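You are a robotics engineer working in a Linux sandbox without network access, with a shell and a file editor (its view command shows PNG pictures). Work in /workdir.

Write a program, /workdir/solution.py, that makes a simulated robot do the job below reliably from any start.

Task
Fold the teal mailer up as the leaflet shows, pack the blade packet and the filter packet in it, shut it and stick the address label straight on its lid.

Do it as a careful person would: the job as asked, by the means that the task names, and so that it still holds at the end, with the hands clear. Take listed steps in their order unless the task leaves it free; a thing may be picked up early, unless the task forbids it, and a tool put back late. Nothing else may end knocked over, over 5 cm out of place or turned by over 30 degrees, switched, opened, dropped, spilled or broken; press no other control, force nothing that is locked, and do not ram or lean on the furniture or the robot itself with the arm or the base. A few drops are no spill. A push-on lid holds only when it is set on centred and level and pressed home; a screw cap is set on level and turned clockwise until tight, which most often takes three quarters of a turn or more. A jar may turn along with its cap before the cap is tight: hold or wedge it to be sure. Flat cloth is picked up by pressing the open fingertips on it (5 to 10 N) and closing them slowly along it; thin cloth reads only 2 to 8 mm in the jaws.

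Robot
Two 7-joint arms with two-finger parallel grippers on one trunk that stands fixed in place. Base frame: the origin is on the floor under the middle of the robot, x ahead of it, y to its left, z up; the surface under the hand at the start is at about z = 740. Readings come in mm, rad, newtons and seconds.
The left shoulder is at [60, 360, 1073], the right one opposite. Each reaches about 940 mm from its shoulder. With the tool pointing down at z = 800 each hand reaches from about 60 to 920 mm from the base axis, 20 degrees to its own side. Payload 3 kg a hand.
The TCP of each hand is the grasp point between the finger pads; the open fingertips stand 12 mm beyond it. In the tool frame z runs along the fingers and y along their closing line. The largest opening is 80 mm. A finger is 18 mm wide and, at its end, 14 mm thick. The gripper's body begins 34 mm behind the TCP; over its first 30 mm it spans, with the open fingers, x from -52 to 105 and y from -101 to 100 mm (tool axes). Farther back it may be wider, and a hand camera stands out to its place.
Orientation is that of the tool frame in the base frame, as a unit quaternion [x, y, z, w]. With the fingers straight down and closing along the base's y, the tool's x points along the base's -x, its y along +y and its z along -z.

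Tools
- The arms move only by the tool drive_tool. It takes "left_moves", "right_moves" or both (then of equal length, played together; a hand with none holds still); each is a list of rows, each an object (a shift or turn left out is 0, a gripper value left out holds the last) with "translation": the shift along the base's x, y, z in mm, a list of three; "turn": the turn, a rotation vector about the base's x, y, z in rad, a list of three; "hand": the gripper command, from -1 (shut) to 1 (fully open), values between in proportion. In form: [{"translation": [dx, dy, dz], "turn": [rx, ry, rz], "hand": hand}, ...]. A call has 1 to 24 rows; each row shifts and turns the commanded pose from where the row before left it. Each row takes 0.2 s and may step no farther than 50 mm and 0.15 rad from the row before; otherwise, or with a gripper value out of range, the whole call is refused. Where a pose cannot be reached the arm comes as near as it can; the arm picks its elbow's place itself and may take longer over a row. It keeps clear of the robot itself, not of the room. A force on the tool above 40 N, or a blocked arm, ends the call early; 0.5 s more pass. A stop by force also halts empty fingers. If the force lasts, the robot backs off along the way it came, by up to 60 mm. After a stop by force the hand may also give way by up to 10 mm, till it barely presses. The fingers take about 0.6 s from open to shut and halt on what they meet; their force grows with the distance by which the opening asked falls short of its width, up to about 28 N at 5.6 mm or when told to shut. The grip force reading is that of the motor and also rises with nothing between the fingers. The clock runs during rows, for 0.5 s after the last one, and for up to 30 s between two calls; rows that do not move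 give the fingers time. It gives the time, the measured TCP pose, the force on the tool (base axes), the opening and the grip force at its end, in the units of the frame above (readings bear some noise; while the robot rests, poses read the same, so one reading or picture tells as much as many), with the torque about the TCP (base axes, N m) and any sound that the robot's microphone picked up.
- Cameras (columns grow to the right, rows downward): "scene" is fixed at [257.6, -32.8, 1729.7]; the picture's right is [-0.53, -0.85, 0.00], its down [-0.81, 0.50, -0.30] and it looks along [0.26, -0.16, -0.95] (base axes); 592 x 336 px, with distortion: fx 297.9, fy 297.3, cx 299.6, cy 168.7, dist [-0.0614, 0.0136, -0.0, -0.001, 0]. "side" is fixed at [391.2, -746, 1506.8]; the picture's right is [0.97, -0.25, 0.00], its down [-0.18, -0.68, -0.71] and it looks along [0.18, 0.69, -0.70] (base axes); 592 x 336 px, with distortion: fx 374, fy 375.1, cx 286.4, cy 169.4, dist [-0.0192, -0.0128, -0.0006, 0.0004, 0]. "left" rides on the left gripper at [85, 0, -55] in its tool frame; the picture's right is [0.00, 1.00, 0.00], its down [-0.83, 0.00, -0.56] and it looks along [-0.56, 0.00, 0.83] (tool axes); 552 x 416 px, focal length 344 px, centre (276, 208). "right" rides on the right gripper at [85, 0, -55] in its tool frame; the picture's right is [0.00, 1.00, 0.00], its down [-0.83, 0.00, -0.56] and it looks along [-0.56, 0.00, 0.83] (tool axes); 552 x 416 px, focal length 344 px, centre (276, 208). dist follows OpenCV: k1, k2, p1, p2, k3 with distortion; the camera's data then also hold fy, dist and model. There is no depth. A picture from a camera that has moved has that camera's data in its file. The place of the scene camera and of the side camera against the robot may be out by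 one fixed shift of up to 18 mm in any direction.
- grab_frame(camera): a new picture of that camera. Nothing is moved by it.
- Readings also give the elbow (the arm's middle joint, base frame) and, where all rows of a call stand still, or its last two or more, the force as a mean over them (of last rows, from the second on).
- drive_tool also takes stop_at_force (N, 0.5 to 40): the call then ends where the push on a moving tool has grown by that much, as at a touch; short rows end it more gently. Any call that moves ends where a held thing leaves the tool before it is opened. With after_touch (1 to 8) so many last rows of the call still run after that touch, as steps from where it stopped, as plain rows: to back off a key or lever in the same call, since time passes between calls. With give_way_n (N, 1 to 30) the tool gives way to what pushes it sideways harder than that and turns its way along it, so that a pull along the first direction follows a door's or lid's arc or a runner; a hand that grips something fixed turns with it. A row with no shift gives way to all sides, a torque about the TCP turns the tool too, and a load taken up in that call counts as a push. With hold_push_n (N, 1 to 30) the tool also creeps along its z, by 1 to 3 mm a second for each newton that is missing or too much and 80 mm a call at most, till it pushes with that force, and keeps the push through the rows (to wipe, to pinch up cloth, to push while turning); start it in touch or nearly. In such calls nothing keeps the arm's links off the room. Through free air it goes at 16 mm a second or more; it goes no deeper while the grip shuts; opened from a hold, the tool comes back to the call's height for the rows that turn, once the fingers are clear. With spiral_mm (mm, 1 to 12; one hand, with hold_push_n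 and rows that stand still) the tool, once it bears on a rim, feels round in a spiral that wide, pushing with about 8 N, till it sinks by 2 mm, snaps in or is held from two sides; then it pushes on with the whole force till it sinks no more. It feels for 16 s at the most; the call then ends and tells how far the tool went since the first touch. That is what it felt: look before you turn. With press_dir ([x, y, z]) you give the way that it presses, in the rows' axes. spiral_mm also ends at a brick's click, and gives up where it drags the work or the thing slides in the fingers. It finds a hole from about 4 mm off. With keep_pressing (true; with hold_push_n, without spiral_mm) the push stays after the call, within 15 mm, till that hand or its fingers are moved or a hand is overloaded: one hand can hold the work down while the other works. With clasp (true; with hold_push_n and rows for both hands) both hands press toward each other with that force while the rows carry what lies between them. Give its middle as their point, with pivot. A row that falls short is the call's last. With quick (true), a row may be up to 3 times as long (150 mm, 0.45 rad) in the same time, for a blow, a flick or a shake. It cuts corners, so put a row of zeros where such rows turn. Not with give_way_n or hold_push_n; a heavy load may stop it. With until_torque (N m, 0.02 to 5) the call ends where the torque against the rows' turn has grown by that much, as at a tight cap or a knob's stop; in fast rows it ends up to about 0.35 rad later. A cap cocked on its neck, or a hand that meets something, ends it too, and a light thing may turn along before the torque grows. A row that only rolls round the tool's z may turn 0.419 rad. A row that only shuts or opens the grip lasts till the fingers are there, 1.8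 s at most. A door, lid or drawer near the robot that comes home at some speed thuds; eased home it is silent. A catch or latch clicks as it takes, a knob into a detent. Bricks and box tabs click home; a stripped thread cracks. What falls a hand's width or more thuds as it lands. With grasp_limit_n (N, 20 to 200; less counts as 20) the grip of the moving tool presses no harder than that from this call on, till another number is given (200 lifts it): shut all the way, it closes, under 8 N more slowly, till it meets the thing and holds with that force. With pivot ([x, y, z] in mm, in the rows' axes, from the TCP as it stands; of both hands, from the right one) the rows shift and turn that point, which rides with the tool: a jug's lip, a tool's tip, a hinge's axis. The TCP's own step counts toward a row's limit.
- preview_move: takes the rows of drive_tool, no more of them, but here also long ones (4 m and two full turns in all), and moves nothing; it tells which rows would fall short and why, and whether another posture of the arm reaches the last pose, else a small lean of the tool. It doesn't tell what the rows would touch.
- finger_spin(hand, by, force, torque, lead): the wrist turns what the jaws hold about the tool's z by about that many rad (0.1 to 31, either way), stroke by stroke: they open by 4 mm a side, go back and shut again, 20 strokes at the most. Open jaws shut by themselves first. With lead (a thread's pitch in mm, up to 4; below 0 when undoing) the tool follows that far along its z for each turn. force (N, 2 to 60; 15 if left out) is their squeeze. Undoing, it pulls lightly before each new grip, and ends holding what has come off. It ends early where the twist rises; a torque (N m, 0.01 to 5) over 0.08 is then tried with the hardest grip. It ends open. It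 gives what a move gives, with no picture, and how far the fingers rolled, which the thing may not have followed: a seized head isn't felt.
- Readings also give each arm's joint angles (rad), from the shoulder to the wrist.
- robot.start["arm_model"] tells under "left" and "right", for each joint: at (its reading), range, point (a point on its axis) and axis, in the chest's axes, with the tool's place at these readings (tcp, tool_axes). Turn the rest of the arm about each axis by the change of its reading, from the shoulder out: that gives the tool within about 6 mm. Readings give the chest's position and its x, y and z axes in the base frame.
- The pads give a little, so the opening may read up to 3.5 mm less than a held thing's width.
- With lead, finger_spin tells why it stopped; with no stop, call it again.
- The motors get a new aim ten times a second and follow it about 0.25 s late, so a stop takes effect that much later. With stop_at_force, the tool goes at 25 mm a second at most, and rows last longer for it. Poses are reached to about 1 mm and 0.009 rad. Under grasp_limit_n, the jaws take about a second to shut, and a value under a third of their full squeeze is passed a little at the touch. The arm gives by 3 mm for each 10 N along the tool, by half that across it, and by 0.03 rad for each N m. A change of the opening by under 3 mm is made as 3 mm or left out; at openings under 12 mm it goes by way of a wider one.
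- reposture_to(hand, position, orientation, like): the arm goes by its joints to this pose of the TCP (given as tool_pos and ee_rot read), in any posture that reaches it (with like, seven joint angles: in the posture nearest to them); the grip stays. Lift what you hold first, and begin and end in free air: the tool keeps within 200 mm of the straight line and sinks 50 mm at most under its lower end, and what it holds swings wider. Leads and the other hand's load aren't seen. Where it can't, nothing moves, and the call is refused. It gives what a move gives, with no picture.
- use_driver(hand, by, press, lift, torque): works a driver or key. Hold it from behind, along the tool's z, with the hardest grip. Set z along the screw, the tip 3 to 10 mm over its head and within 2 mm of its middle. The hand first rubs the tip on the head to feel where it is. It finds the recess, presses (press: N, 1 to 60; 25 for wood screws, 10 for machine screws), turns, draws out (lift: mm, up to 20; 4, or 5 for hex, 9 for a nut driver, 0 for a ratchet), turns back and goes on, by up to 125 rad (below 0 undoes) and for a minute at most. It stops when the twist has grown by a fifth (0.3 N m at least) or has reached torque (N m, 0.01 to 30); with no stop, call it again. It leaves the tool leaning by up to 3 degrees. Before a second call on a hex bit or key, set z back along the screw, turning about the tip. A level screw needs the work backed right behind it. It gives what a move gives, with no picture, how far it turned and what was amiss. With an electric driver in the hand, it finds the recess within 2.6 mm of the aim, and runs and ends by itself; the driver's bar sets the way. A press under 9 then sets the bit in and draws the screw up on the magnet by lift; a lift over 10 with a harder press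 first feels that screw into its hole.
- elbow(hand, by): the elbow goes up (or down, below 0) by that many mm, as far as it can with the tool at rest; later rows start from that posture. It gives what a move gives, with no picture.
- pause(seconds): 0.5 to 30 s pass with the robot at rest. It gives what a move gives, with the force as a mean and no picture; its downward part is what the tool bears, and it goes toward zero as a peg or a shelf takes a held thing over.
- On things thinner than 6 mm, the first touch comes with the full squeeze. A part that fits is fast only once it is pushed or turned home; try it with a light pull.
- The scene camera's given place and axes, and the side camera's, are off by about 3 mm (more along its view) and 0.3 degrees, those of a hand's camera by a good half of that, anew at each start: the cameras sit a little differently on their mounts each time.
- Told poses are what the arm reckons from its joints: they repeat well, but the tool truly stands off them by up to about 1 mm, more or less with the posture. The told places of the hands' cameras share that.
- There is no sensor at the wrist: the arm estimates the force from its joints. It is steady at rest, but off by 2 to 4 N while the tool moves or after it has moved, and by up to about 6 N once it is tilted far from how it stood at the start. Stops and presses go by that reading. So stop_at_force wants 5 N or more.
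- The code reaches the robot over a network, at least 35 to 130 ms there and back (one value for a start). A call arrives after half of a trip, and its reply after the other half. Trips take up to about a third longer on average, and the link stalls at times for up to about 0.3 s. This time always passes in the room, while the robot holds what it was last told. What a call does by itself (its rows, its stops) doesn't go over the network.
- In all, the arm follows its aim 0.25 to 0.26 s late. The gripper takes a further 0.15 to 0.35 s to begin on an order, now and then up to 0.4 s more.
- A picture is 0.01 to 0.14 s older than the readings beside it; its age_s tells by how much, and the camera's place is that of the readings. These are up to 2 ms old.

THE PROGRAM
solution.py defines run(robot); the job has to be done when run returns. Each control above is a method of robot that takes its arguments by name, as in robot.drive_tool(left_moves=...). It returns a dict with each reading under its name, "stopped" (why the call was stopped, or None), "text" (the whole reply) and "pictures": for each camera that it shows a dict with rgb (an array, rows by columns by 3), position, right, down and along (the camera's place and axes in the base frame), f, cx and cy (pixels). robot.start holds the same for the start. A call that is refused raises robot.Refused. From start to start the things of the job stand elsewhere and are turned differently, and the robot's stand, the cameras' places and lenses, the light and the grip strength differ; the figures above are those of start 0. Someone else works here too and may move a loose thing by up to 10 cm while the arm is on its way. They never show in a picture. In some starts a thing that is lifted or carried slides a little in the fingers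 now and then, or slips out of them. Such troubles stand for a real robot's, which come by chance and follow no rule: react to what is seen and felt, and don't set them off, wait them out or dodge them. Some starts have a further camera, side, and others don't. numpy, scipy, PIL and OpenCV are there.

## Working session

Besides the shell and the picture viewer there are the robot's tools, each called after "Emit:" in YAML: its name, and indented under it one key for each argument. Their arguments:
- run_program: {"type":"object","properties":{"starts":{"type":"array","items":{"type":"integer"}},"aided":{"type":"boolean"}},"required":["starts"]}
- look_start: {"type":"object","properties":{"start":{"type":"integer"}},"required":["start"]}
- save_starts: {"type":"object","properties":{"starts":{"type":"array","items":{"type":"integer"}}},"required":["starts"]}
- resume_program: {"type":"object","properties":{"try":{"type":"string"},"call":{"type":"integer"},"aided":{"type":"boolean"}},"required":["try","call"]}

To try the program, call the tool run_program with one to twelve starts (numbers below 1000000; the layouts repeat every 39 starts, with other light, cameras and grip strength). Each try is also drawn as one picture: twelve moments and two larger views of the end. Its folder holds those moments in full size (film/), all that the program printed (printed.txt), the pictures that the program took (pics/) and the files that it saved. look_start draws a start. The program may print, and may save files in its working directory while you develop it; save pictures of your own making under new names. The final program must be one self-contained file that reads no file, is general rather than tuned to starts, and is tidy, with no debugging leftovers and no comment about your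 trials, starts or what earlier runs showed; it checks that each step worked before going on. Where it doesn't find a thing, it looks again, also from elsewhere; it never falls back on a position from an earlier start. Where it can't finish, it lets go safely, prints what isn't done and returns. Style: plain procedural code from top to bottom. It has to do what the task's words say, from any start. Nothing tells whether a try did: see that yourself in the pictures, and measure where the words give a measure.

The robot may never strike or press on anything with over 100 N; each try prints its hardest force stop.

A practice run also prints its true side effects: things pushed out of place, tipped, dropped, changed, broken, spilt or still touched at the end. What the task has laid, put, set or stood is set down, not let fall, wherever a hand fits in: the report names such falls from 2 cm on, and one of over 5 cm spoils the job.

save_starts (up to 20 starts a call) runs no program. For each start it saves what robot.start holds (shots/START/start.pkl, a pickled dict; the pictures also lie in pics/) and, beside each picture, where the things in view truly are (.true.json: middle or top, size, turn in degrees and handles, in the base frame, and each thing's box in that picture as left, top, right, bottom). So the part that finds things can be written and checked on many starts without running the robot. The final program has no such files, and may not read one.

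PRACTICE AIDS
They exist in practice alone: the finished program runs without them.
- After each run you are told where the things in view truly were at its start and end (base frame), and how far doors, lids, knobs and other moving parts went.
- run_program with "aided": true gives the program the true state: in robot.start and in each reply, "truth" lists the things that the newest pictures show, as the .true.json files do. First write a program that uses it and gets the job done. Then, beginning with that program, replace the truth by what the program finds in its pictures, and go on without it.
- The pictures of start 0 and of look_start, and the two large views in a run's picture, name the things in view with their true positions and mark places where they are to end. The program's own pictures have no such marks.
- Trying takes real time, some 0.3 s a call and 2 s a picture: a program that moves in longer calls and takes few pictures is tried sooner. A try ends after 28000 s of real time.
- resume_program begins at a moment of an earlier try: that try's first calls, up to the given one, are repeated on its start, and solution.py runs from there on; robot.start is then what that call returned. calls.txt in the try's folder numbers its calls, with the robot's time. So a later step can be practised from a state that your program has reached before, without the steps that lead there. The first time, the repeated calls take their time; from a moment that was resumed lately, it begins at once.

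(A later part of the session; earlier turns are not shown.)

```bash
cd /workdir; ls; wc -l src/*; cat src/a_base.py
```

```text
__pycache__
dev
out
pics
runs
shots
solution.py
src
start0
tools
  339 src/a_base.py
   94 src/b_vision.py
  598 src/c_steps.py
   62 src/d_run.py
   92 src/z_dev.py
 1185 total
"""Fold the teal mailer, pack the two packets in it, shut it and stick the address label on its lid.

Lengths are in mm and angles in degrees. The steps are written in a work frame that lies on the table under
the thing at hand. For the mailer, u runs along the middle of its base and v towards its lid; s is +1 or -1
for the side at +u or -u. A pose on the table is (x, y, yaw) in the robot's base frame.
"""
import cv2
import numpy as np
from scipy.spatial.transform import Rotation as Rot

TABLE = 740.0
STAND = 165.0  # x of the front of the robot's own stand, whose top is level with the table
HANDS = ('left', 'right')
OTHER = {'left': 'right', 'right': 'left'}
OUTWARD = {'left': 1, 'right': -1}
FINGERTIP = np.array([0.0, 0.0, 12.0])

# Arm postures (joint angles, alike for both arms) that leave room for the other arm.
LOOKING = [-0.6, 0.0, 0.9, 2.2, 0.1, 0.9, -1.3]
CAGING = [-0.4, 0.7, 0.7, 2.0, -0.6, 0.7, -0.8]
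NUDGING = [0.2, 0.9, 0.3, 1.5, -0.9, 1.0, -0.6]
UNDER_EDGE = [1.0, 0.5, -0.2, 2.2, -1.7, 0.4, -0.6]
HOLDING_FAR = [0.2, 1.1, 0.4, 1.2, 0.0, 1.5, 0.5]
TURNING = [0.3, 0.2, 0.3, 2.3, 0.5, 0.5, 1.7]
TURNING_FAR = [1.9, 1.0, -1.4, 2.0, 1.1, 1.2, 1.6]
HOOKING = [-0.4, 0.3, 0.5, 2.3, 0.7, 0.6, 1.1]
PINCHING_TUCK = [-0.6, 0.5, 1.0, 2.4, -0.3, 0.4, -1.0]
LIFTING_TUCK = [-0.8, 0.7, 1.3, 2.4, -1.2, 0.3, 0.0]
HOLDING_BASE = [-0.6, 0.7, 1.1, 2.0, -0.8, 1.0, -2.3]
PINCHING_WALL = [-0.7, 0.6, 1.1, 2.1, -0.2, 0.7, -1.3]
PINCHING_EAR = [-0.7, 0.3, 0.9, 2.4, 0.0, 0.5, -1.2]
ROLLING = [-0.8, 1.0, 1.0, 2.2, -0.6, 0.4, -2.6]
BEHIND_LID = [-0.1, 0.7, 0.8, 2.3, -2.2, 0.8, 0.8]
PRESSING_LABEL = [0.3, 0.9, 0.3, 1.3, 0.1, 1.4, -2.6]
# Skews of the right hand at the label's end, each with its posture, best first.
LABEL_GRIPS = [(-30, [0.1, 0.4, 0.1, 2.3, -2.1, 0.6, 0.9]), (-45, [0.6, 0.4, -0.6, 2.3, -2.1, 0.6, 0.9]),
               (15, [-1.0, 0.7, 1.0, 2.3, -1.2, -0.3, -0.7]), (-15, [-1.2, 0.7, 1.0, 2.3, 1.8, 0.2, -0.7]),
               (-15, [0.5, -0.9, -1.6, 2.9, -2.5, 0.1, -0.7])]

S = {}


class Trouble(Exception):
    """A step did not go as planned."""


# ---------------------------------------------------------------- shapes

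def vec(*values):
    return np.array(values, float)


def unit(v):
    return np.asarray(v, float) / np.linalg.norm(v)


def about(axis, degrees):
    return Rot.from_rotvec(np.radians(degrees) * np.asarray(axis, float))


def about_u(degrees):
    return about((1, 0, 0), degrees)


def about_z(degrees):
    return about((0, 0, 1), degrees)


def wrap(degrees, period=360):
    return (degrees + period / 2) % period - period / 2


def rectangle(u0, u1, v0, v1):
    return [(u0, v0), (u1, v0), (u1, v1), (u0, v1)]


def mailer_panels():
    """Each panel of the flat blank: its parent, a point of its crease, the crease's axis and its outline."""
    tuck = [(72, 216.6), (72, 247), (69.5, 257), (62.5, 264.8), (52, 267.7)]
    notch = [(10.5, -110.3), (7.4, -102.9), (0, -99.8), (-7.4, -102.9), (-10.5, -110.3)]
    panels = {
        'base': (None, None, None, rectangle(-88.2, 88.2, -54, 54)),
        'front': ('base', (0, -54), (-1, 0), [(-85.5, -110.3), (-85.5, -54), (85.5, -54), (85.5, -110.3)] + notch),
        'back': ('base', (0, 54), (1, 0), rectangle(-85.5, 85.5, 54, 112)),
        'lid': ('back', (0, 112), (1, 0), rectangle(-77.3, 77.3, 112, 216.6)),
        'tuck': ('lid', (0, 216.6), (1, 0), tuck + [(-u, v) for u, v in tuck[::-1]])}
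    ear = [(85, 56.5), (132, 57), (135, 60), (135, 93), (110, 107), (85, 108.7)]
    wing = [(77, 115), (87, 116.7), (100.3, 125.3), (113.7, 139), (126, 158.7), (126, 192), (77, 208.7)]
    for s in (1, -1):
        for name, parent, crease, outline in (
                ('front ear', 'front', 85, [(u, -v) for u, v in ear]),
                ('back ear', 'back', 85, ear),
                ('outer', 'base', 88.2, rectangle(88.2, 147, -54.5, 54.5)),
                ('top', ('outer', s), 146.3, rectangle(146.3, 153.1, -51, 51)),
                ('inner', ('top', s), 153.1, [(153.1, -51), (208.8, -47.5), (208.8, 47.5), (153.1, 51)]),
                ('wing', 'lid', 77, wing)):
            panels[name, s] = (parent, (s * crease, 0), (0, -s), [(s * u, v) for u, v in outline])
    return panels


PANELS = mailer_panels()
CARD = 3.0


def panel_frames(folds):
    """The rotation matrix and shift that take each panel's flat (u, v, 0) to its place under these folds."""
    frames = {}
    for name, (parent, crease, axis, _) in PANELS.items():
        if parent is None:
            frames[name] = (np.eye(3), vec(0, 0, CARD / 2))
            continue
        R, t = frames[parent]
        fold = cv2.Rodrigues(np.radians(folds.get(name, 0)) * vec(*axis, 0))[0]
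        point = vec(*crease, 0)
        frames[name] = (R @ fold, t + R @ (point - fold @ point))
    return frames


def on_panel(name, folds, spot, off=0):
    R, t = panel_frames(folds)[name]
    return t + R @ vec(*spot, off)


def finger_points(gap=0):
    """Points on the skin of the two fingers, from the middle of their tips, in tool axes."""
    points = []
    for back in np.arange(0, 37, 1.5):
        taper = max(0, back - 18)
        points += [(x * (9 + taper / 9), y * (14 + taper * 2 / 3 + gap / 2), -back)
                   for x in np.linspace(-1, 1, 7) for y in np.linspace(-1, 1, 9) if abs(x) == 1 or abs(y) == 1]
    return np.array(points)


def touching(name, folds, spot, R, gap=0):
    """Where the shut fingertips stand when they just touch a panel's outer face over this spot."""
    Rp, tp = panel_frames(folds)[name]
    skin = R.apply(finger_points()) @ Rp + vec(*spot, 0)
    outline = np.array(PANELS[name][3], np.float32)
    over = [cv2.pointPolygonTest(outline, (float(u), float(v)), False) >= 0 for u, v, _ in skin]
    return tp + Rp @ vec(*spot, -(CARD / 2 + gap + skin[over, 2].max()))


# ---------------------------------------------------------------- work frame and tool poses

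def use_frame(pose):
    S['origin'], S['axes'] = vec(pose[0], pose[1], TABLE), about_z(pose[2])


def to_base(p):
    return S['origin'] + S['axes'].apply(p)


def to_frame(p):
    return S['axes'].inv().apply(p - S['origin'])


def side(hand):
    """The sign of u on this hand's side."""
    return OUTWARD[hand] * (1 if S['axes'].apply([1, 0, 0])[1] > 0 else -1)


def pointing(along, camera):
    """The tool's orientation from the direction of its fingers and the rough direction of its camera."""
    z = unit(along)
    x = unit(camera - z * np.dot(camera, z))
    return Rot.from_matrix(np.c_[x, np.cross(z, x), z])


def tool(camera, lean=0, towards=0, s=1):
    """A tool that points down with its camera at one azimuth and leans towards another; s = -1 mirrors it."""
    if s < 0:
        camera, towards = 180 - camera, 180 - towards
    upright = pointing((0, 0, -1), about_z(camera).apply([1, 0, 0]))
    return about(about_z(towards).apply([0, 1, 0]), lean) * upright


def at(p, R, gap=None):
    """The waypoint that puts the fingertips at p of the work frame, with that opening."""
    R = S['axes'] * R
    return to_base(p) - R.apply(FINGERTIP), R, gap


def tip(hand):
    p, R = S['aim'][hand]
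    return to_frame(p + R.apply(FINGERTIP))


def attitude(hand):
    return S['axes'].inv() * S['aim'][hand][1]


def shifted(hand, step=(0, 0, 0), gap=None):
    return at(tip(hand) + step, attitude(hand), gap)


def swung(hand, pivot, turn):
    return at(vec(*pivot) + turn.apply(tip(hand) - pivot), turn * attitude(hand))


def raised(height):
    return vec(0, 0, height)


# ---------------------------------------------------------------- motion

def call(control, **arguments):
    try:
        S['reply'] = getattr(S['robot'], control)(**arguments)
    except S['robot'].Refused as refusal:
        raise Trouble(f'{control} was refused: {refusal}')
    return S['reply']


def reading(hand, name):
    return np.array(S['reply'][f'{hand}_{name}'], float)


def take_aim(hands):
    """Let the next rows start from where the hands are."""
    for hand in hands:
        S['aim'][hand] = (reading(hand, 'tool_pos'), Rot.from_quat(reading(hand, 'ee_rot')))


def rows_for(ways, step, turn):
    """Cut the hands' waypoints into rows, so that the hands pass their waypoints together."""
    rows = {hand: [] for hand in ways}
    poses = {hand: S['aim'][hand] for hand in ways}
    for i in range(max(map(len, ways.values()))):
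        legs = {}
        for hand, way in ways.items():
            (p0, R0), (p1, R1, gap) = poses[hand], way[min(i, len(way) - 1)]
            legs[hand], poses[hand] = (p1 - p0, (R1 * R0.inv()).as_rotvec(), gap), (p1, R1)
        n = int(max(max(np.linalg.norm(dp) / step, np.linalg.norm(dr) / turn) for dp, dr, _ in legs.values())) + 1
        for hand, (dp, dr, gap) in legs.items():
            row = {'translation': (dp / n).tolist(), 'turn': (dr / n).tolist()}
            if gap is not None:
                row['hand'] = float(np.clip(gap / 40 - 1, -1, 1))
            rows[hand] += [row] * n
    return rows, poses


def move(ways, step=40, turn=0.13, rest=0, **options):
    """Move each hand of `ways` through its waypoint or list of waypoints, and rest for some rows."""
    ways = {hand: way if isinstance(way, list) else [way] for hand, way in ways.items()}
    rows, ends = rows_for(ways, step, turn)
    rows = {f'{hand}_moves': own + [{}] * rest for hand, own in rows.items()}
    for first in range(0, max(map(len, rows.values())), 24):
        reply = call('drive_tool', **{key: own[first:first + 24] for key, own in rows.items()}, **options)
        if reply['stopped'] or 'out of reach' in reply['text']:
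            take_aim(HANDS)
            raise Trouble(reply['stopped'] or 'a pose was out of reach')
    S['aim'].update(ends)
    for hand in ways:
        if 'hold_push_n' in options:
            S['pressing'].add(hand)
            take_aim([hand])
        elif hand in S['pressing'] and np.linalg.norm(reading(hand, 'ft_force')) < 6:
            S['pressing'].discard(hand)
            take_aim([hand])


def move_pressing(ways, newtons, **options):
    move(ways, hold_push_n=newtons, press_dir=[0, 0, -1], **options)


def press(hand, newtons, rows=4, keep=False):
    move_pressing({hand: shifted(hand)}, newtons, rest=rows - 1, keep_pressing=keep)


def grip(hand, gap, rows=3, **options):
    move({hand: shifted(hand, gap=gap)}, rest=rows, **options)


def dwell(seconds):
    call('pause', seconds=seconds)


def rise(hands, height=200):
    low = {hand: shifted(hand, raised(height - tip(hand)[2])) for hand in hands if tip(hand)[2] < height - 20}
    if low:
        move(low, step=48)


def repose(hand, waypoint, posture):
    rise([hand])
    reply = call('reposture_to', hand=hand, position=waypoint[0].tolist(),
                 orientation=waypoint[1].as_quat().tolist(), like=posture)
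    take_aim([hand])
    if reply['stopped']:
        raise Trouble(reply['stopped'])


def arrive(hand, p, R, gap, posture, out=60):
    """Come to p from high up and a little outside it, with the arm in the given posture."""
    repose(hand, at(vec(p[0] + side(hand) * out, p[1], max(200, p[2])), R), posture)
    move({hand: at(p, R, gap)}, step=48)


def let_go(hand, gap=40):
    grip(hand, gap)
    S['holding'].discard(hand)
    move({hand: shifted(hand, attitude(hand).apply([0, 0, -80]))})


def pinch(hand, p, R, posture, gap=44, out=60):
    """Come along the fingers and shut them on a panel at p."""
    arrive(hand, p + R.apply([0, 0, -85]), R, gap, posture, out)
    move({hand: at(p, R)}, step=20)
    grip(hand, 0, 4)
    check_card(hand)


def check_card(hand):
    if not 0.8 < reading(hand, 'finger_gap') < 6:
        raise Trouble('the card is not between the fingers')
    S['holding'].add(hand)


def hold_down(hand, spot, R, gap, newtons, posture):
    """Press the fingertips on flat card and keep them pressing."""
    p = vec(*spot, CARD - R.apply(finger_points(gap))[:, 2].min())
    arrive(hand, p + raised(90), R, gap, posture)
    move({hand: at(p + raised(22), R)}, step=25)
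    move({hand: at(p + raised(2), R)}, step=4)
    press(hand, newtons, 6, keep=True)


def withdraw():
    """Open both hands a little and take them up, clear of the work."""
    take_aim(HANDS)
    for hand in sorted(HANDS, key=lambda hand: -tip(hand)[2]):
        try:
            if tip(hand)[2] < 180:
                gap = reading(hand, 'finger_gap')
                let_go(hand, max(30, gap + 8) if hand in S['holding'] else gap)
                rise([hand])
        except Trouble as trouble:
            print('While backing off:', trouble)
```

```bash
cd /workdir; cat src/b_vision.py src/d_run.py src/z_dev.py
```

```text
# ---------------------------------------------------------------- looking

PACKETS = {'blade': (110, 34), 'filter': (62, 42)}
CAMERA_PLACE = vec(85, 0, -55)
SURVEYING = [-0.3, 0.0, 0.5, 2.0, 1.0, 0.8, 1.2]


def photograph(hand):
    return S['robot'].grab_frame(camera=hand)['pictures'][hand]


def stand_by(hand, x, y, out=240):
    """Take a hand up to its own side of this place, with its camera looking at it."""
    R = tool(OUTWARD[hand] * 90)
    repose(hand, (vec(np.clip(x, 430, 600), y + OUTWARD[hand] * out, TABLE + 322), R), LOOKING)


def views_from_both_sides(x, y):
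    rise(HANDS)
    for hand in HANDS:
        stand_by(hand, x, y)
    move({hand: shifted(hand, gap=0) for hand in HANDS})
    return [photograph(hand) for hand in HANDS]


def view_from_above(hand, x, y, height):
    use_frame((0, 0, 0))
    R = tool(-OUTWARD[hand] * 90, 34, OUTWARD[hand] * 90)
    repose(hand, at(vec(x, y, height) + R.apply(FINGERTIP - CAMERA_PLACE), R), SURVEYING)
    grip(hand, 0, 0)
    return photograph(hand)


def survey():
    views = [view_from_above(hand, 545, OUTWARD[hand] * 300, 440) for hand in HANDS]
    read_table(views + views_from_both_sides(560, 0))


def look(expected=None):
    """Photograph the mailer and bring its pose and folds up to date; `expected` holds the folds just made."""
    use_frame(S['pose']['mailer'])
    middle = to_base((0, 45 if S['folds']['lid'] < 45 else 0, 0))
    read_mailer(views_from_both_sides(*middle[:2]), expected or {})
    use_frame(S['pose']['mailer'])


def look_again():
    look()


def check_still_there():
    read_flat([photograph(hand) for hand in HANDS])


def check_packet(name):
    read_packet(name, [photograph('left')])
    return S['pose'][name]


def check_label():
    x, y, _ = S['pose']['feeder']
    use_frame((0, 0, 0))
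    repose('right', at(vec(x - 90, y, 210), tool(180)), [0.0, 0.3, 0.0, 2.0, 0.0, 0.9, 0.3])
    read_label([photograph('right')])
    return S['pose']['label']


def check_label_held():
    read_held_label([photograph('left')])


def check_label_stuck():
    S['labelled'] = True


def footprint(name, margin=0):
    u, v = vec(*PACKETS[name]) / 2 + margin
    return rectangle(-u, u, -v, v)


def free_spot(name):
    """A place beside the lane where a packet and the fingers round it touch neither the blank nor the other packet."""
    other, = set(PACKETS) - {name}
    taken = [cv2.convexHull(placed(S['pose']['mailer'], outline).astype(np.float32)) for *_, outline in PANELS.values()]
    taken.append(placed(S['pose'][other], footprint(other, 8)).astype(np.float32))
    xs = S['edge'] + np.arange(80, 271, 10)
    for y in S['lane'] + np.arange(264, 400, 10):
        for x in xs if name == 'blade' else xs[::-1]:
            spot = placed(vec(x, y, 0), footprint(name, 24)).astype(np.float32)
            if not any(cv2.intersectConvexConvex(spot, shape)[0] > 0 for shape in taken):
                return x, y
    raise Trouble('there is no room for a packet')


# ---------------------------------------------------------------- the job

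def ensure(what, done, step, *arguments):
    """Do a step until the pictures show it done; after trouble, back off and look before going on."""
    for _ in range(4):
        if done():
            return
        try:
            step(*arguments)
        except Trouble as trouble:
            print(f'Trouble with {what}: {trouble}')
            withdraw()
            look_again()
    if not done():
        raise Trouble(f'gave up on {what}')


def choose_lane():
    """The y at which the blank and the hands beside it stay clear of the feeder."""
    edge = S['edge']
    return max(-60, feeder_reach(edge, edge + 500) + 252, feeder_reach(edge, edge + 190) + 295)


def fold_mailer():
    folds = S['folds']
    for panel in ('tuck', 'front') if wrap(S['pose']['mailer'][2]) > 0 else ('front', 'tuck'):
        ensure(f'folding the {panel}', lambda: folds[panel] > 78, fold_at_edge, panel)
    ensure('turning the mailer', lambda: wrap(S['pose']['mailer'][2]) > 0, bring_over_edge, 'tuck')
    for hand in HANDS:
        ensure(f'folding the {hand} wing', lambda: folds['wing', side(hand)] > 78, fold_wing, hand)
    ensure('folding the back wall', lambda: folds['back'] > 58, fold_back_wall)
    for hand in HANDS:
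        ensure(f'folding the {hand} ears', lambda: ears_in(hand), fold_ears, hand)
        ensure(f'locking the {hand} side wall', lambda: side_locked(hand), fold_side, hand)


def run(robot):
    S.update(robot=robot, reply=robot.start, aim={}, pressing=set(), holding=set(), pose={},
             folds=dict.fromkeys(PANELS, 0.0))
    take_aim(HANDS)
    use_frame((0, 0, 0))
    todo = ['folding the mailer', 'packing it', 'shutting it', 'labelling it']
    try:
        survey()
        S['lane'] = choose_lane()
        for name in PACKETS:
            ensure(f'making room by the {name} packet', lambda: lies_handy(name), move_aside, name)
        look()
        fold_mailer()
        todo.pop(0)
        bring_for_packing()
        for name in PACKETS:
            ensure(f'packing the {name} packet', lambda: packed(name), pack, name)
        todo.pop(0)
        ensure('shutting the lid', lambda: S['folds']['lid'] > 84, shut_lid)
        todo.pop(0)
        ensure('sticking the label on', lambda: S.get('labelled'), stick_label)
        print('The mailer is folded, packed, shut and labelled.')
    except Trouble as trouble:
        withdraw()
        print(f'Stopped ({trouble}). Not done: {", ".join(todo)}.')

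# ================= development layer: logging, truth
import json, pickle, sys, traceback
D = {'truth': {}, 'now': {}, 'n': 0, 'rec': [], 'log': open('log.txt', 'w'), 'pics': []}
NAMES = {'front': 'front wall', 'back': 'back wall', 'lid': 'lid', 'tuck': 'tuck flap'}
for _s, _n in ((1, 'right'), (-1, 'left')):
    for _k, _v in {'front ear': 'front ear', 'back ear': 'back ear', 'outer': 'outer wall', 'top': 'wall top', 'inner': 'inner wall', 'wing': 'lid wing'}.items(): NAMES[_k, _s] = _n + ' ' + _v
THING = {'blade': 'blade packet', 'filter': 'filter packet', 'feeder': 'label feeder', 'label': 'address label'}
def REPLICA(): return type(S['robot']).__name__ != 'Robot'
def short(k): return k[:2] if isinstance(k, str) else ''.join(w[0] for w in k[0].split()) + '-+'[k[1] > 0]
def fmt(folds): return ' '.join('%s=%.0f' % (short(k), v) for k, v in folds.items() if abs(v) > 2.5)
def true_folds(tr): return {k: tr['teal mailer ' + n]['now'] for k, n in NAMES.items() if 'teal mailer ' + n in tr}
MIDDLE = {'lid': (0, 164.3), 'front': (0, -82.8), 'back': (0, 83.2), 'tuck': (0, 242.2)}
for _s in (1, -1): MIDDLE.update({('front ear', _s): (_s * 108.6, -81.8), ('back ear', _s): (_s * 108.6, 81.7), ('outer', _s): (_s * 117.6, 0), ('top', _s): (_s * 149.9, 0), ('inner', _s): (_s * 181.7, 0), ('wing', _s): (_s * 98.2, 165.1)})
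def true_pose(tr):
    folds = {**true_folds(D['truth']), **true_folds(tr)}; fr = panel_frames(folds); P, Q = [], []
    for k, n in NAMES.items():
        t = tr.get('teal mailer ' + n)
        if t: P.append((fr[k][1] + fr[k][0] @ vec(*MIDDLE[k], 0))[:2]); Q.append(t['centre'][:2])
    if len(P) < 2: return None
    P, Q = np.array(P, float), np.array(Q, float); p, q = (P - P.mean(0)) @ (1, 1j), (Q - Q.mean(0)) @ (1, 1j)
    a = np.angle((q * p.conj()).sum()); c = Q.mean(0) @ (1, 1j) - np.exp(1j * a) * (P.mean(0) @ (1, 1j))
    return vec(c.real, c.imag, np.degrees(a))
def true_thing(name):
    t = D['truth'].get(THING[name]); return t and vec(*t['centre'][:2], t['yaw'])
def log(*a): print(*a, file=D['log'], flush=True)
_call = call
def call(control, **k):
    st = [f for f in traceback.extract_stack() if f.name not in ('call', 'move', 'move_pressing', '<module>', 'run', 'ensure', '<listcomp>')]
    where = '/'.join('%s' % f.name for f in st[-2:]) + ':%d' % st[-1].lineno; D['n'] += 1
    try: r = _call(control, **k)
    except Trouble as t: log(D['n'], where, 'REFUSED', t); raise
    if 'truth' in r: D['now'] = {t['name']: t for t in r['truth']}; D['truth'].update(D['now'])
    s = '%d %.0fs %s' % (D['n'], r['time'], where)
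    for h in HANDS:
        if h + '_moves' in k or k.get('hand') == h or h in S['pressing']:
            p = to_frame(reading(h, 'tool_pos') + Rot.from_quat(reading(h, 'ee_rot')).apply(FINGERTIP))
            s += ' | %s(%.0f %.0f %.0f) F(%.0f %.0f %.0f) g%.1f' % (h[0], *p, *S['axes'].inv().apply(reading(h, 'ft_force')), reading(h, 'finger_gap'))
            s += ' q' + ','.join('%.1f' % x for x in reading(h, 'joint angles'))
    if 'truth' in r:
        tp = true_pose(D['now']); m = D['now'].get('teal mailer')
        if tp is not None: s += ' | box(%.0f %.0f) y%.0f' % (*to_frame(vec(*tp[:2], 740))[:2], tp[2]) + (' z%.0f t%d' % (m['centre'][2] - 740, m['tilt']) if m else '')
        s += ' | ' + fmt(true_folds(D['now']))
    ex = [l for l in r['text'].split('\n') if 'heard' in l or 'out of reach' in l]
    log(s, r['stopped'] or '', *ex)
    if r['stopped'] or any('reach' in l for l in ex): print('   !', D['n'], where, (r['stopped'] or '')[:60], ' '.join(ex)[-110:])
    if REPLICA():
        w = S['robot'].report()
        if '!' in w: print('     ', where, w[w.index('!'):])
    return r
def photograph(hand):
    r = S['robot'].grab_frame(camera=hand); D['n'] += 1
    if 'truth' in r: D['now'].update({t['name']: t for t in r['truth']}); D['truth'].update(D['now'])
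    return None if REPLICA() else r['pictures'][hand]
def record(kind, views, **more):
    if views[0] is None: return
    pics = [{**v, 'rgb': cv2.imencode('.png', np.ascontiguousarray(v['rgb']))[1]} for v in views]
    with open('rec.pkl', 'ab') as f: pickle.dump({'kind': kind, 'n': D['n'], 'views': pics, 'truth': dict(D['truth']), 'now': dict(D['now']), 'pose': dict(S['pose']), 'folds': dict(S['folds']), 'edge': S.get('edge'), **more}, f)
def take_truth(tag):
    S['folds'].update(true_folds(D['truth'])); p = true_pose(D['now']); old = S['pose'].get('mailer', p); S['pose']['mailer'] = p
    print('%d %.0fs %s (%.0f %.0f %.1f) d(%.0f %.0f) %s' % (D['n'], S['reply']['time'], tag, *p, *(p - old)[:2], fmt({k: v for k, v in S['folds'].items() if abs(v - D.get('shown', {}).get(k, 0)) > 4})))
    D['shown'] = dict(S['folds'])
def read_table(views):
    record('table', views); take_truth('table')
    for n in THING: S['pose'][n] = true_thing(n)
    S['edge'] = S['robot'].edge if REPLICA() else EDGES[min(EDGES, key=lambda k: np.abs(k - S['pose']['feeder'][:2]).sum())]
def read_mailer(views, expected):
    record('mailer', views, expected=expected); take_truth(traceback.extract_stack()[-3].name)
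def read_flat(views):
    record('flat', views)
    if np.abs(true_pose(D['now']) - S['pose']['mailer']).max() > 4: raise Trouble('moved')
def read_packet(name, views): record('packet', views, name=name); S['pose'][name] = true_thing(name)
def read_label(views): record('label', views); S['pose']['label'] = true_thing('label')
def read_held_label(views): record('held', views, frame=(S['origin'], S['axes'].as_quat()))
EDGES = {(688, -461): 365, (718, -302): 415, (837, -345): 465, (662, -387): 415, (645, -443): 365, (683, -365): 415, (654, -362): 415, (629, -429): 365, (590, -450): 365, (624, -334): 265, (686, -349): 365, (722, -332): 465, (764, -347): 465, (812, -443): 465, (600, -405): 365, (780, -319): 465, (653, -406): 365, (714, -308): 465, (737, -327): 465, (744, -358): 465, (727, -413): 365, (644, -380): 415, (764, -294): 415, (741, -330): 465, (684, -354): 415, (796, -412): 465, (614, -329): 315, (718, -358): 415, (599, -348): 465, (499, -443): 315, (692, -244): 465, (658, -407): 465, (762, -259): 415, (676, -229): 465, (697, -375): 415, (618, -267): 465, (593, -400): 315, (805, -467): 465, (699, -328): 365}

def setup(robot, edge, lane=None):
    S.update(robot=robot, reply=robot.start, aim={}, pressing=set(), holding=set(), pose={}, folds=dict.fromkeys(PANELS, 0.0), edge=edge)
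    take_aim(HANDS); D['truth'].update({t['name']: t for t in robot.start.get('truth', [])})
    for c in ('scene', 'left', 'right'):
        try: D['truth'].update({t['name']: t for t in robot.grab_frame(camera=c).get('truth', [])})
        except robot.Refused: pass
    D['now'] = dict(D['truth'])
    S['reply'].setdefault('time', 0); take_truth('setup')
    for n in THING: S['pose'][n] = true_thing(n)
    S['lane'] = choose_lane() if lane is None else lane
    use_frame(S['pose']['mailer'])

_run = run
def run(robot):
    try: _run(robot)
    except Exception as e: print('CRASH', repr(e), [(f.name, f.lineno) for f in traceback.extract_tb(e.__traceback__)][-4:])
```

```bash
cd /workdir; sed -n 1,330p src/c_steps.py
```

```text
# ---------------------------------------------------------------- moving the mailer

def placed(pose, points):
    return about_z(pose[2]).apply(np.c_[points, np.zeros(len(points))])[:, :2] + pose[:2]


def mid_lane(yaw):
    """The pose at which the flat blank, turned to this yaw, lies in the middle of the free part of the table."""
    corners = placed(vec(0, 0, yaw), [corner for *_, outline in PANELS.values() for corner in outline])
    middle = (corners.min(0) + corners.max(0)) / 2
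    return vec(S['edge'] + 188 - middle[0], S['lane'] - middle[1], yaw)


def route(goal, turn):
    """The poses through which the mailer goes to the goal while it turns by so much."""
    yaw = S['pose']['mailer'][2]
    if abs(turn) < 10:
        return [goal]
    return [mid_lane(yaw + k * turn) for k in np.linspace(0, 1, int(abs(turn) / 12) + 2)] + [goal]


def riding(hand, poses, lift=0):
    """The waypoints that keep a hand in its place on the mailer as that goes through these poses."""
    p, R, way = tip(hand), attitude(hand), []
    for pose in poses:
        use_frame(pose)
        way.append(at(p + raised(lift), R))
    use_frame(S['pose']['mailer'])
    return way


def now_at(pose):
    S['pose']['mailer'] = vec(*pose)
    use_frame(pose)


def feeder_rim():
    corners = placed(S['pose']['feeder'], [(-60, 59), (-60, -59), (-25, -83), (25, -83), (60, -59), (60, 59)])
    return np.concatenate([np.linspace(a, b, 20) for a, b in zip(corners, np.roll(corners, 1, 0))])


def feeder_reach(x0, x1):
    """The largest y that the feeder and its label take up between these two x."""
    x, y = feeder_rim().T
    return max(y[(x > x0) & (x < x1)], default=-1000)


def room_for_caging():
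    u, v, _ = np.array([to_frame(vec(x, y, TABLE)) for x, y in feeder_rim()]).T
    u, v = u * side('right'), np.abs(v - 125)
    return not ((u < 250) & (v < 35) | (u < 168) & (v < 118)).any()


def skim(hands):
    """Feel for the table with the fingertips and leave them just clear of it, lower than the card's top."""
    move_pressing({hand: shifted(hand) for hand in hands}, 5, rest=4)
    if any(tip(hand)[2] + attitude(hand).apply(finger_points())[:, 2].min() > 2.2 for hand in hands):
        raise Trouble('a finger has come down on the card')
    level = {hand: tip(hand) + raised(1.4) for hand in hands}
    move({hand: shifted(hand, raised(4)) for hand in hands}, rest=1)
    move({hand: at(level[hand], attitude(hand)) for hand in hands})


def nudge_from_feeder():
    """Push the flat blank away from the feeder by the end of a back ear, with the hand leaning clear of the feeder."""
    s = side('right')
    R = tool(0, 30, 180, s)
    stand_by('left', *to_base((0, 60, 0))[:2], 380)
    arrive('right', vec(s * 152, 72, 110), R, 0, NUDGING, out=0)
    check_still_there()
    move({'right': at(vec(s * 152, 72, 7), R)}, step=20)
    skim(['right'])
    move({'right': shifted('right', (-s * 68, 0, 0))}, step=8)
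    move({'right': [shifted('right', (s * 3, 0, 5)), shifted('right', raised(100))]})
    now_at((*to_base((-s * 60, 0, 0))[:2], S['pose']['mailer'][2]))


def push_flat(goal):
    """Cage the flat blank between fingertips in the notches behind its back ears, and slide it."""
    R = {hand: tool(0, s=side(hand)) for hand in HANDS}

    def in_notches(u, v, z):
        return {hand: at(vec(side(hand) * u, v, z), R[hand], 0) for hand in HANDS}

    for hand in HANDS:
        repose(hand, in_notches(160, 125, 220)[hand], CAGING)
    move(in_notches(132, 125, 110))
    check_still_there()
    move(in_notches(132, 125, 2.5), step=20)
    skim(HANDS)
    move({hand: at(vec(side(hand) * 122, 121.5, tip(hand)[2]), R[hand]) for hand in HANDS}, step=5)
    slack = 1.5 if goal[2] < 0 else 4.5
    poses = route(goal + (18, 0, 0), wrap(goal[2] - S['pose']['mailer'][2])) + [goal - (slack, 0, 0)]
    move({hand: riding(hand, poses) for hand in HANDS}, step=7, turn=0.05)
    now_at(goal)
    move({hand: [shifted(hand, (side(hand) * 4, 0, 3)), shifted(hand, (side(hand) * 4, 0, 100))] for hand in HANDS})


def carry(hand, goal, lift=12, turn=0):
    """Lift the pinched mailer a little and set it down at the goal."""
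    way = [shifted(hand, raised(lift))] + riding(hand, route(goal, turn), lift)
    move({hand: way}, step=15, turn=0.09, rest=2)
    now_at(goal)
    move({hand: shifted(hand, raised(-lift))}, step=6, rest=2)
    check_card(hand)


def turn_round(hand, panel, goal):
    """Turn the mailer end for end by its raised front wall or tuck flap."""
    s = side(hand)
    spot = (-s * 40, -91) if panel == 'front' else (-s * 30, 247)
    lean, posture = (20, TURNING) if S['edge'] < 440 else (6, TURNING_FAR)
    slope = 90 - S['folds']['front'] if panel == 'front' else S['folds']['tuck'] - 90
    pinch(hand, on_panel(panel, S['folds'], spot), about_u(slope) * tool(180, lean, 0, s), posture, out=0)
    way = -OUTWARD[hand]
    carry(hand, goal, 20, way * ((goal[2] - S['pose']['mailer'][2]) * way % 360))
    let_go(hand)
    look()


def pinch_front(hand, u):
    s, fold = side(hand), S['folds']['front']
    p = on_panel('front', S['folds'], (s * u, -88))
    pinch(hand, p, about_u(90 - fold) * tool(0, 26, 0, s), PINCHING_WALL)


def pinch_tuck(hand, u, lean, posture):
    s, fold = side(hand), S['folds']['tuck']
    pinch(hand, on_panel('tuck', {'tuck': fold}, (s * u, 240)), about_u(fold - 90) * tool(0, lean, 0, s), posture)


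def nearer_hand():
    return 'left' if S['lane'] > 0 else 'right'


def bring(x, y, yaw, within=(5, 12, 3)):
    """Have the mailer at this pose, by whatever handle it offers so far."""
    goal = vec(x, y, yaw)
    miss = goal - S['pose']['mailer']
    miss[2] = wrap(miss[2])
    for _ in range(5):
        if (np.abs(miss) <= within).all():
            return
        handle = 'front' if S['folds']['front'] > 60 else 'tuck' if S['folds']['tuck'] > 60 else None
        if handle is None:
            push_flat(goal) if room_for_caging() else nudge_from_feeder()
            look()
        elif abs(miss[2]) > 90:
            turn_round(nearer_hand(), handle, goal)
        else:
            pinch_front('left', 45) if handle == 'front' else pinch_tuck('left', 20, 20, PINCHING_TUCK)
            carry('left', goal)
            let_go('left')
            look()
        miss = goal - S['pose']['mailer']
        miss[2] = wrap(miss[2])
    raise Trouble('the mailer does not go where it is put')


# ---------------------------------------------------------------- folding

def bring_over_edge(panel, within=(3, 12, 3)):
    """Have the front wall or the tuck flap overhang the table's edge, and leave room before the robot's stand."""
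    end = S['edge'] - min(26, S['edge'] - STAND - 82)
    bring(*((end + 110.3, S['lane'], -90) if panel == 'front' else (end + 267.7, S['lane'], 90)), within)


def fold_at_edge(panel):
    """Fold the front wall or the tuck flap up from below, where it overhangs the table's edge."""
    bring_over_edge(panel)
    holder = nearer_hand()
    hand = OTHER[holder]
    e, hold, end, most = (-1, 28, -110.3, 137) if panel == 'front' else (1, 146.6, 267.7, 176)
    u, R = 32 * side(hand), tool(-90 * e, 44, 90 * e)
    low = R if S['edge'] > STAND + 125 else tool(-90 * e, 37, 90 * e)

    def under(fold):
        turned = low if fold < 10 else R
        return touching(panel, {panel: fold}, (u, end - e * np.interp(fold, (0, 25), (5, 11))), turned), turned

    def sweep(folds, step):
        move({hand: [at(*under(fold)) for fold in folds]}, step, rest=2)

    entry = under(0)[0] + (0, 4 * e, 0)
    arrive(hand, entry + low.apply([0, 0, -110]), low, 0, UNDER_EDGE)
    hold_down(holder, (12 * side(holder), hold), tool(90 * e, 42, -90 * e), 80, 24, HOLDING_FAR)
    move({hand: at(entry, low)}, step=12)
    sweep(np.linspace(0, 60, 9), 8)
    sweep(np.linspace(60, most, 13), 10)
    if panel == 'front':
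        sweep((145, 152, 159, 163), 2.5)
    dwell(16)
    sweep(np.linspace(max(most, 150), 80 if panel == 'front' else 93, 11), 10)
    move({hand: [shifted(hand, (0, 25 * e, 10)), shifted(hand, (40 * side(hand), 40 * e, 120))],
          holder: [shifted(holder, raised(30)), shifted(holder, raised(120))]})
    look({panel: 92, ('front ear', 1): -29, ('front ear', -1): -29} if panel == 'front' else {panel: 104})


def fold_wing(hand):
    """Lift the lid by its tuck flap, get a finger under the wing, lay the lid down again and fold the wing."""
    bring_over_edge('tuck', (12, 14, 5))
    s, holder = side(hand), OTHER[hand]
    wing, R = ('wing', s), tool(180, 46, 0, s)

    def sweep(first, last, step):
        folds = np.linspace(first, last, 8)
        spots = [(s * 114, np.interp(fold, (40, 90), (180, 166))) for fold in folds]
        move({hand: [at(touching(wing, {wing: fold}, spot, R), R) for fold, spot in zip(folds, spots)]}, step)

    arrive(hand, vec(s * 190, 150, 140), tool(180, 30, 0, s), 0, HOOKING, out=20)
    pinch_tuck(holder, 20, 20, PINCHING_TUCK)
    flat = swung(holder, (0, 216.6, CARD / 2), about_u(8))
    move({holder: shifted(holder, raised(45)), hand: at(vec(s * 160, 180, 60), R)}, step=15)
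    move({hand: [at(vec(s * 150, 180, 10), R), at(vec(s * 111, 180, 10), R)]}, step=12)
    move({holder: flat}, step=5)
    press(holder, 14, keep=True)
    sweep(45, 100, 12)
    sweep(100, 156, 12)
    dwell(12)
    sweep(156, 90, 15)
    move({hand: [shifted(hand, (s * 20, 0, 10)), shifted(hand, (s * 50, 0, 100))]})
    let_go(holder)
    look({wing: 95})


def fold_back_wall():
    """Tip the lid over the table's edge, then push it up into a tent, so the back wall folds and the lid lies back."""
    overhang = 35
    pinch_tuck('left', 15, 22, LIFTING_TUCK)
    carry('left', vec(S['edge'] + 112 + overhang, S['lane'], 90), 6)
    hold_down('right', (6 * side('right'), -31), tool(-90, 18, -175), 0, 22, HOLDING_BASE)
    offset, R = tip('left') - vec(0, 216.6, CARD / 2), attitude('left')

    def tent(back, slope, wrist):
        crease = on_panel('lid', {'back': back, 'lid': slope - back}, (0, 216.6))
        return at(crease + about_u(wrist).apply(offset), about_u(wrist) * R)

    def on_edge(back):
        a = np.radians(back)
        return -np.degrees(np.arctan2(58 * np.sin(a), 58 + overhang - 58 * np.cos(a)))

    seesaw = [tent(back, on_edge(back), wrist) for back, wrist in ((4, -4), (8, -8), (12, -12), (16, -15), (20, -17))]
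    move_pressing({'left': seesaw}, 7, step=2)
    move({'left': [tent(30, -30, -20), tent(45, -30, -22), tent(60, -27, -24)]}, step=4, rest=1)
    move({'left': [tent(80, -21, -24), tent(100, -12, -22), tent(120, -3, -18), tent(139, 5, -14)]}, step=8)
    dwell(15)
    move({'left': [tent(120, 2, -10), tent(100, 0, -5), tent(80, 2, 0)]}, step=10, rest=2)
    let_go('left')
    move({'right': shifted('right', raised(110))}, step=25)
    look({'back': 73, 'lid': -80, 'tuck': 94})


def bring_for_side(room):
    """Have the mailer near the middle, with so much room between its centre and the feeder."""
    x = min(550, S['edge'] + 235)
    bring(x, max(-40, feeder_reach(x - 70, x + 130) + 262, feeder_reach(x - 30, x + 45) + room), 90, (12, 15, 4))


def fold_back_ear(hand):
    s = side(hand)
    ear = ('back ear', s)

    def holding(fold):
        Rp, tp = panel_frames({'back': 86, ear: fold})[ear]
        return tp + Rp @ vec(s * 114, 91, 0), pointing(Rp @ vec(-s * 0.15, -1, 0), Rp @ vec(s, 0, 0))

    start = S['folds'][ear]
    p, R = holding(start)
    wide = p + (0, (86 - S['folds']['back']) * 0.6, 0)
    arrive(hand, wide + raised(80), R, 56, PINCHING_EAR)
    move({hand: at(wide, R)}, step=20)
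    move({hand: at(p, R, 0)}, rest=4)
    check_card(hand)
    move({hand: [at(*holding(fold)) for fold in np.linspace(start, 135, 10)[1:]]}, rest=2)
    dwell(4)
    move({hand: [at(*holding(fold)) for fold in (120, 105, 90, 80)]})
    grip(hand, 24)
    S['holding'].discard(hand)
    move({hand: shifted(hand, raised(70))})


def fold_front_ear(hand):
    s = side(hand)
    ear, R = ('front ear', s), tool(-90, 10, 0, s)
    folds = [-40] + list(range(-25, 141, 15)) + [152]
    way = [touching(ear, {'front': S['folds']['front'], ear: fold}, (s * 122, -87), R, 5 * (fold == -40))
           for fold in folds]
    move({hand: at(way[0] + raised(80), R, 0)})
    move({hand: at(way[0], R)}, step=25)
    move({hand: [at(p, R) for p in way[1:]]}, step=12, rest=2)
    dwell(3)
    move({hand: [at(p, R) for p in way[-2:6:-1]] + [at(way[7] + (s * 4, 0, 70), R)]}, step=20)


def fold_ears(hand):
    bring_for_side(240)
    s, holder = side(hand), OTHER[hand]
    pinch_front(holder, 56 if hand == 'left' else 52)
    press(holder, 10, keep=True)
    fold_back_ear(hand)
    fold_front_ear(hand)
    let_go(holder)
    look({('back ear', s): 78, ('front ear', s): 85})


def pinch_back_upright(hand):
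    s = side(hand)

    def holding(fold):
        return on_panel('back', {'back': fold}, (s * 83, 90)), about_u(fold - 90) * tool(0, 32, 0, s)

    pinch(hand, *holding(min(S['folds']['back'] + 3, 89)), PINCHING_WALL, 40, out=20)
    move({hand: at(*holding(89))}, step=4, rest=1)


def raise_flap(hand, pivot):
    """Tip the mailer with the holding hand, get a finger under the side flap, set it down and push the flap up."""
    s, holder = side(hand), OTHER[hand]

    def corner(u, z, lean):
        k = np.radians(lean)
        return at(vec(s * (u + 14 * np.cos(k)), -8, z - 14 * np.sin(k)), tool(-90, lean, 0, s), 0)

    def arc(radius, fold, lean):
        return corner(88 + radius * np.cos(np.radians(fold)), radius * np.sin(np.radians(fold)), lean)

    repose(hand, corner(240, 210, 41), ROLLING)
    move({hand: corner(225, 125, 41)})
    flat = shifted(holder)
```

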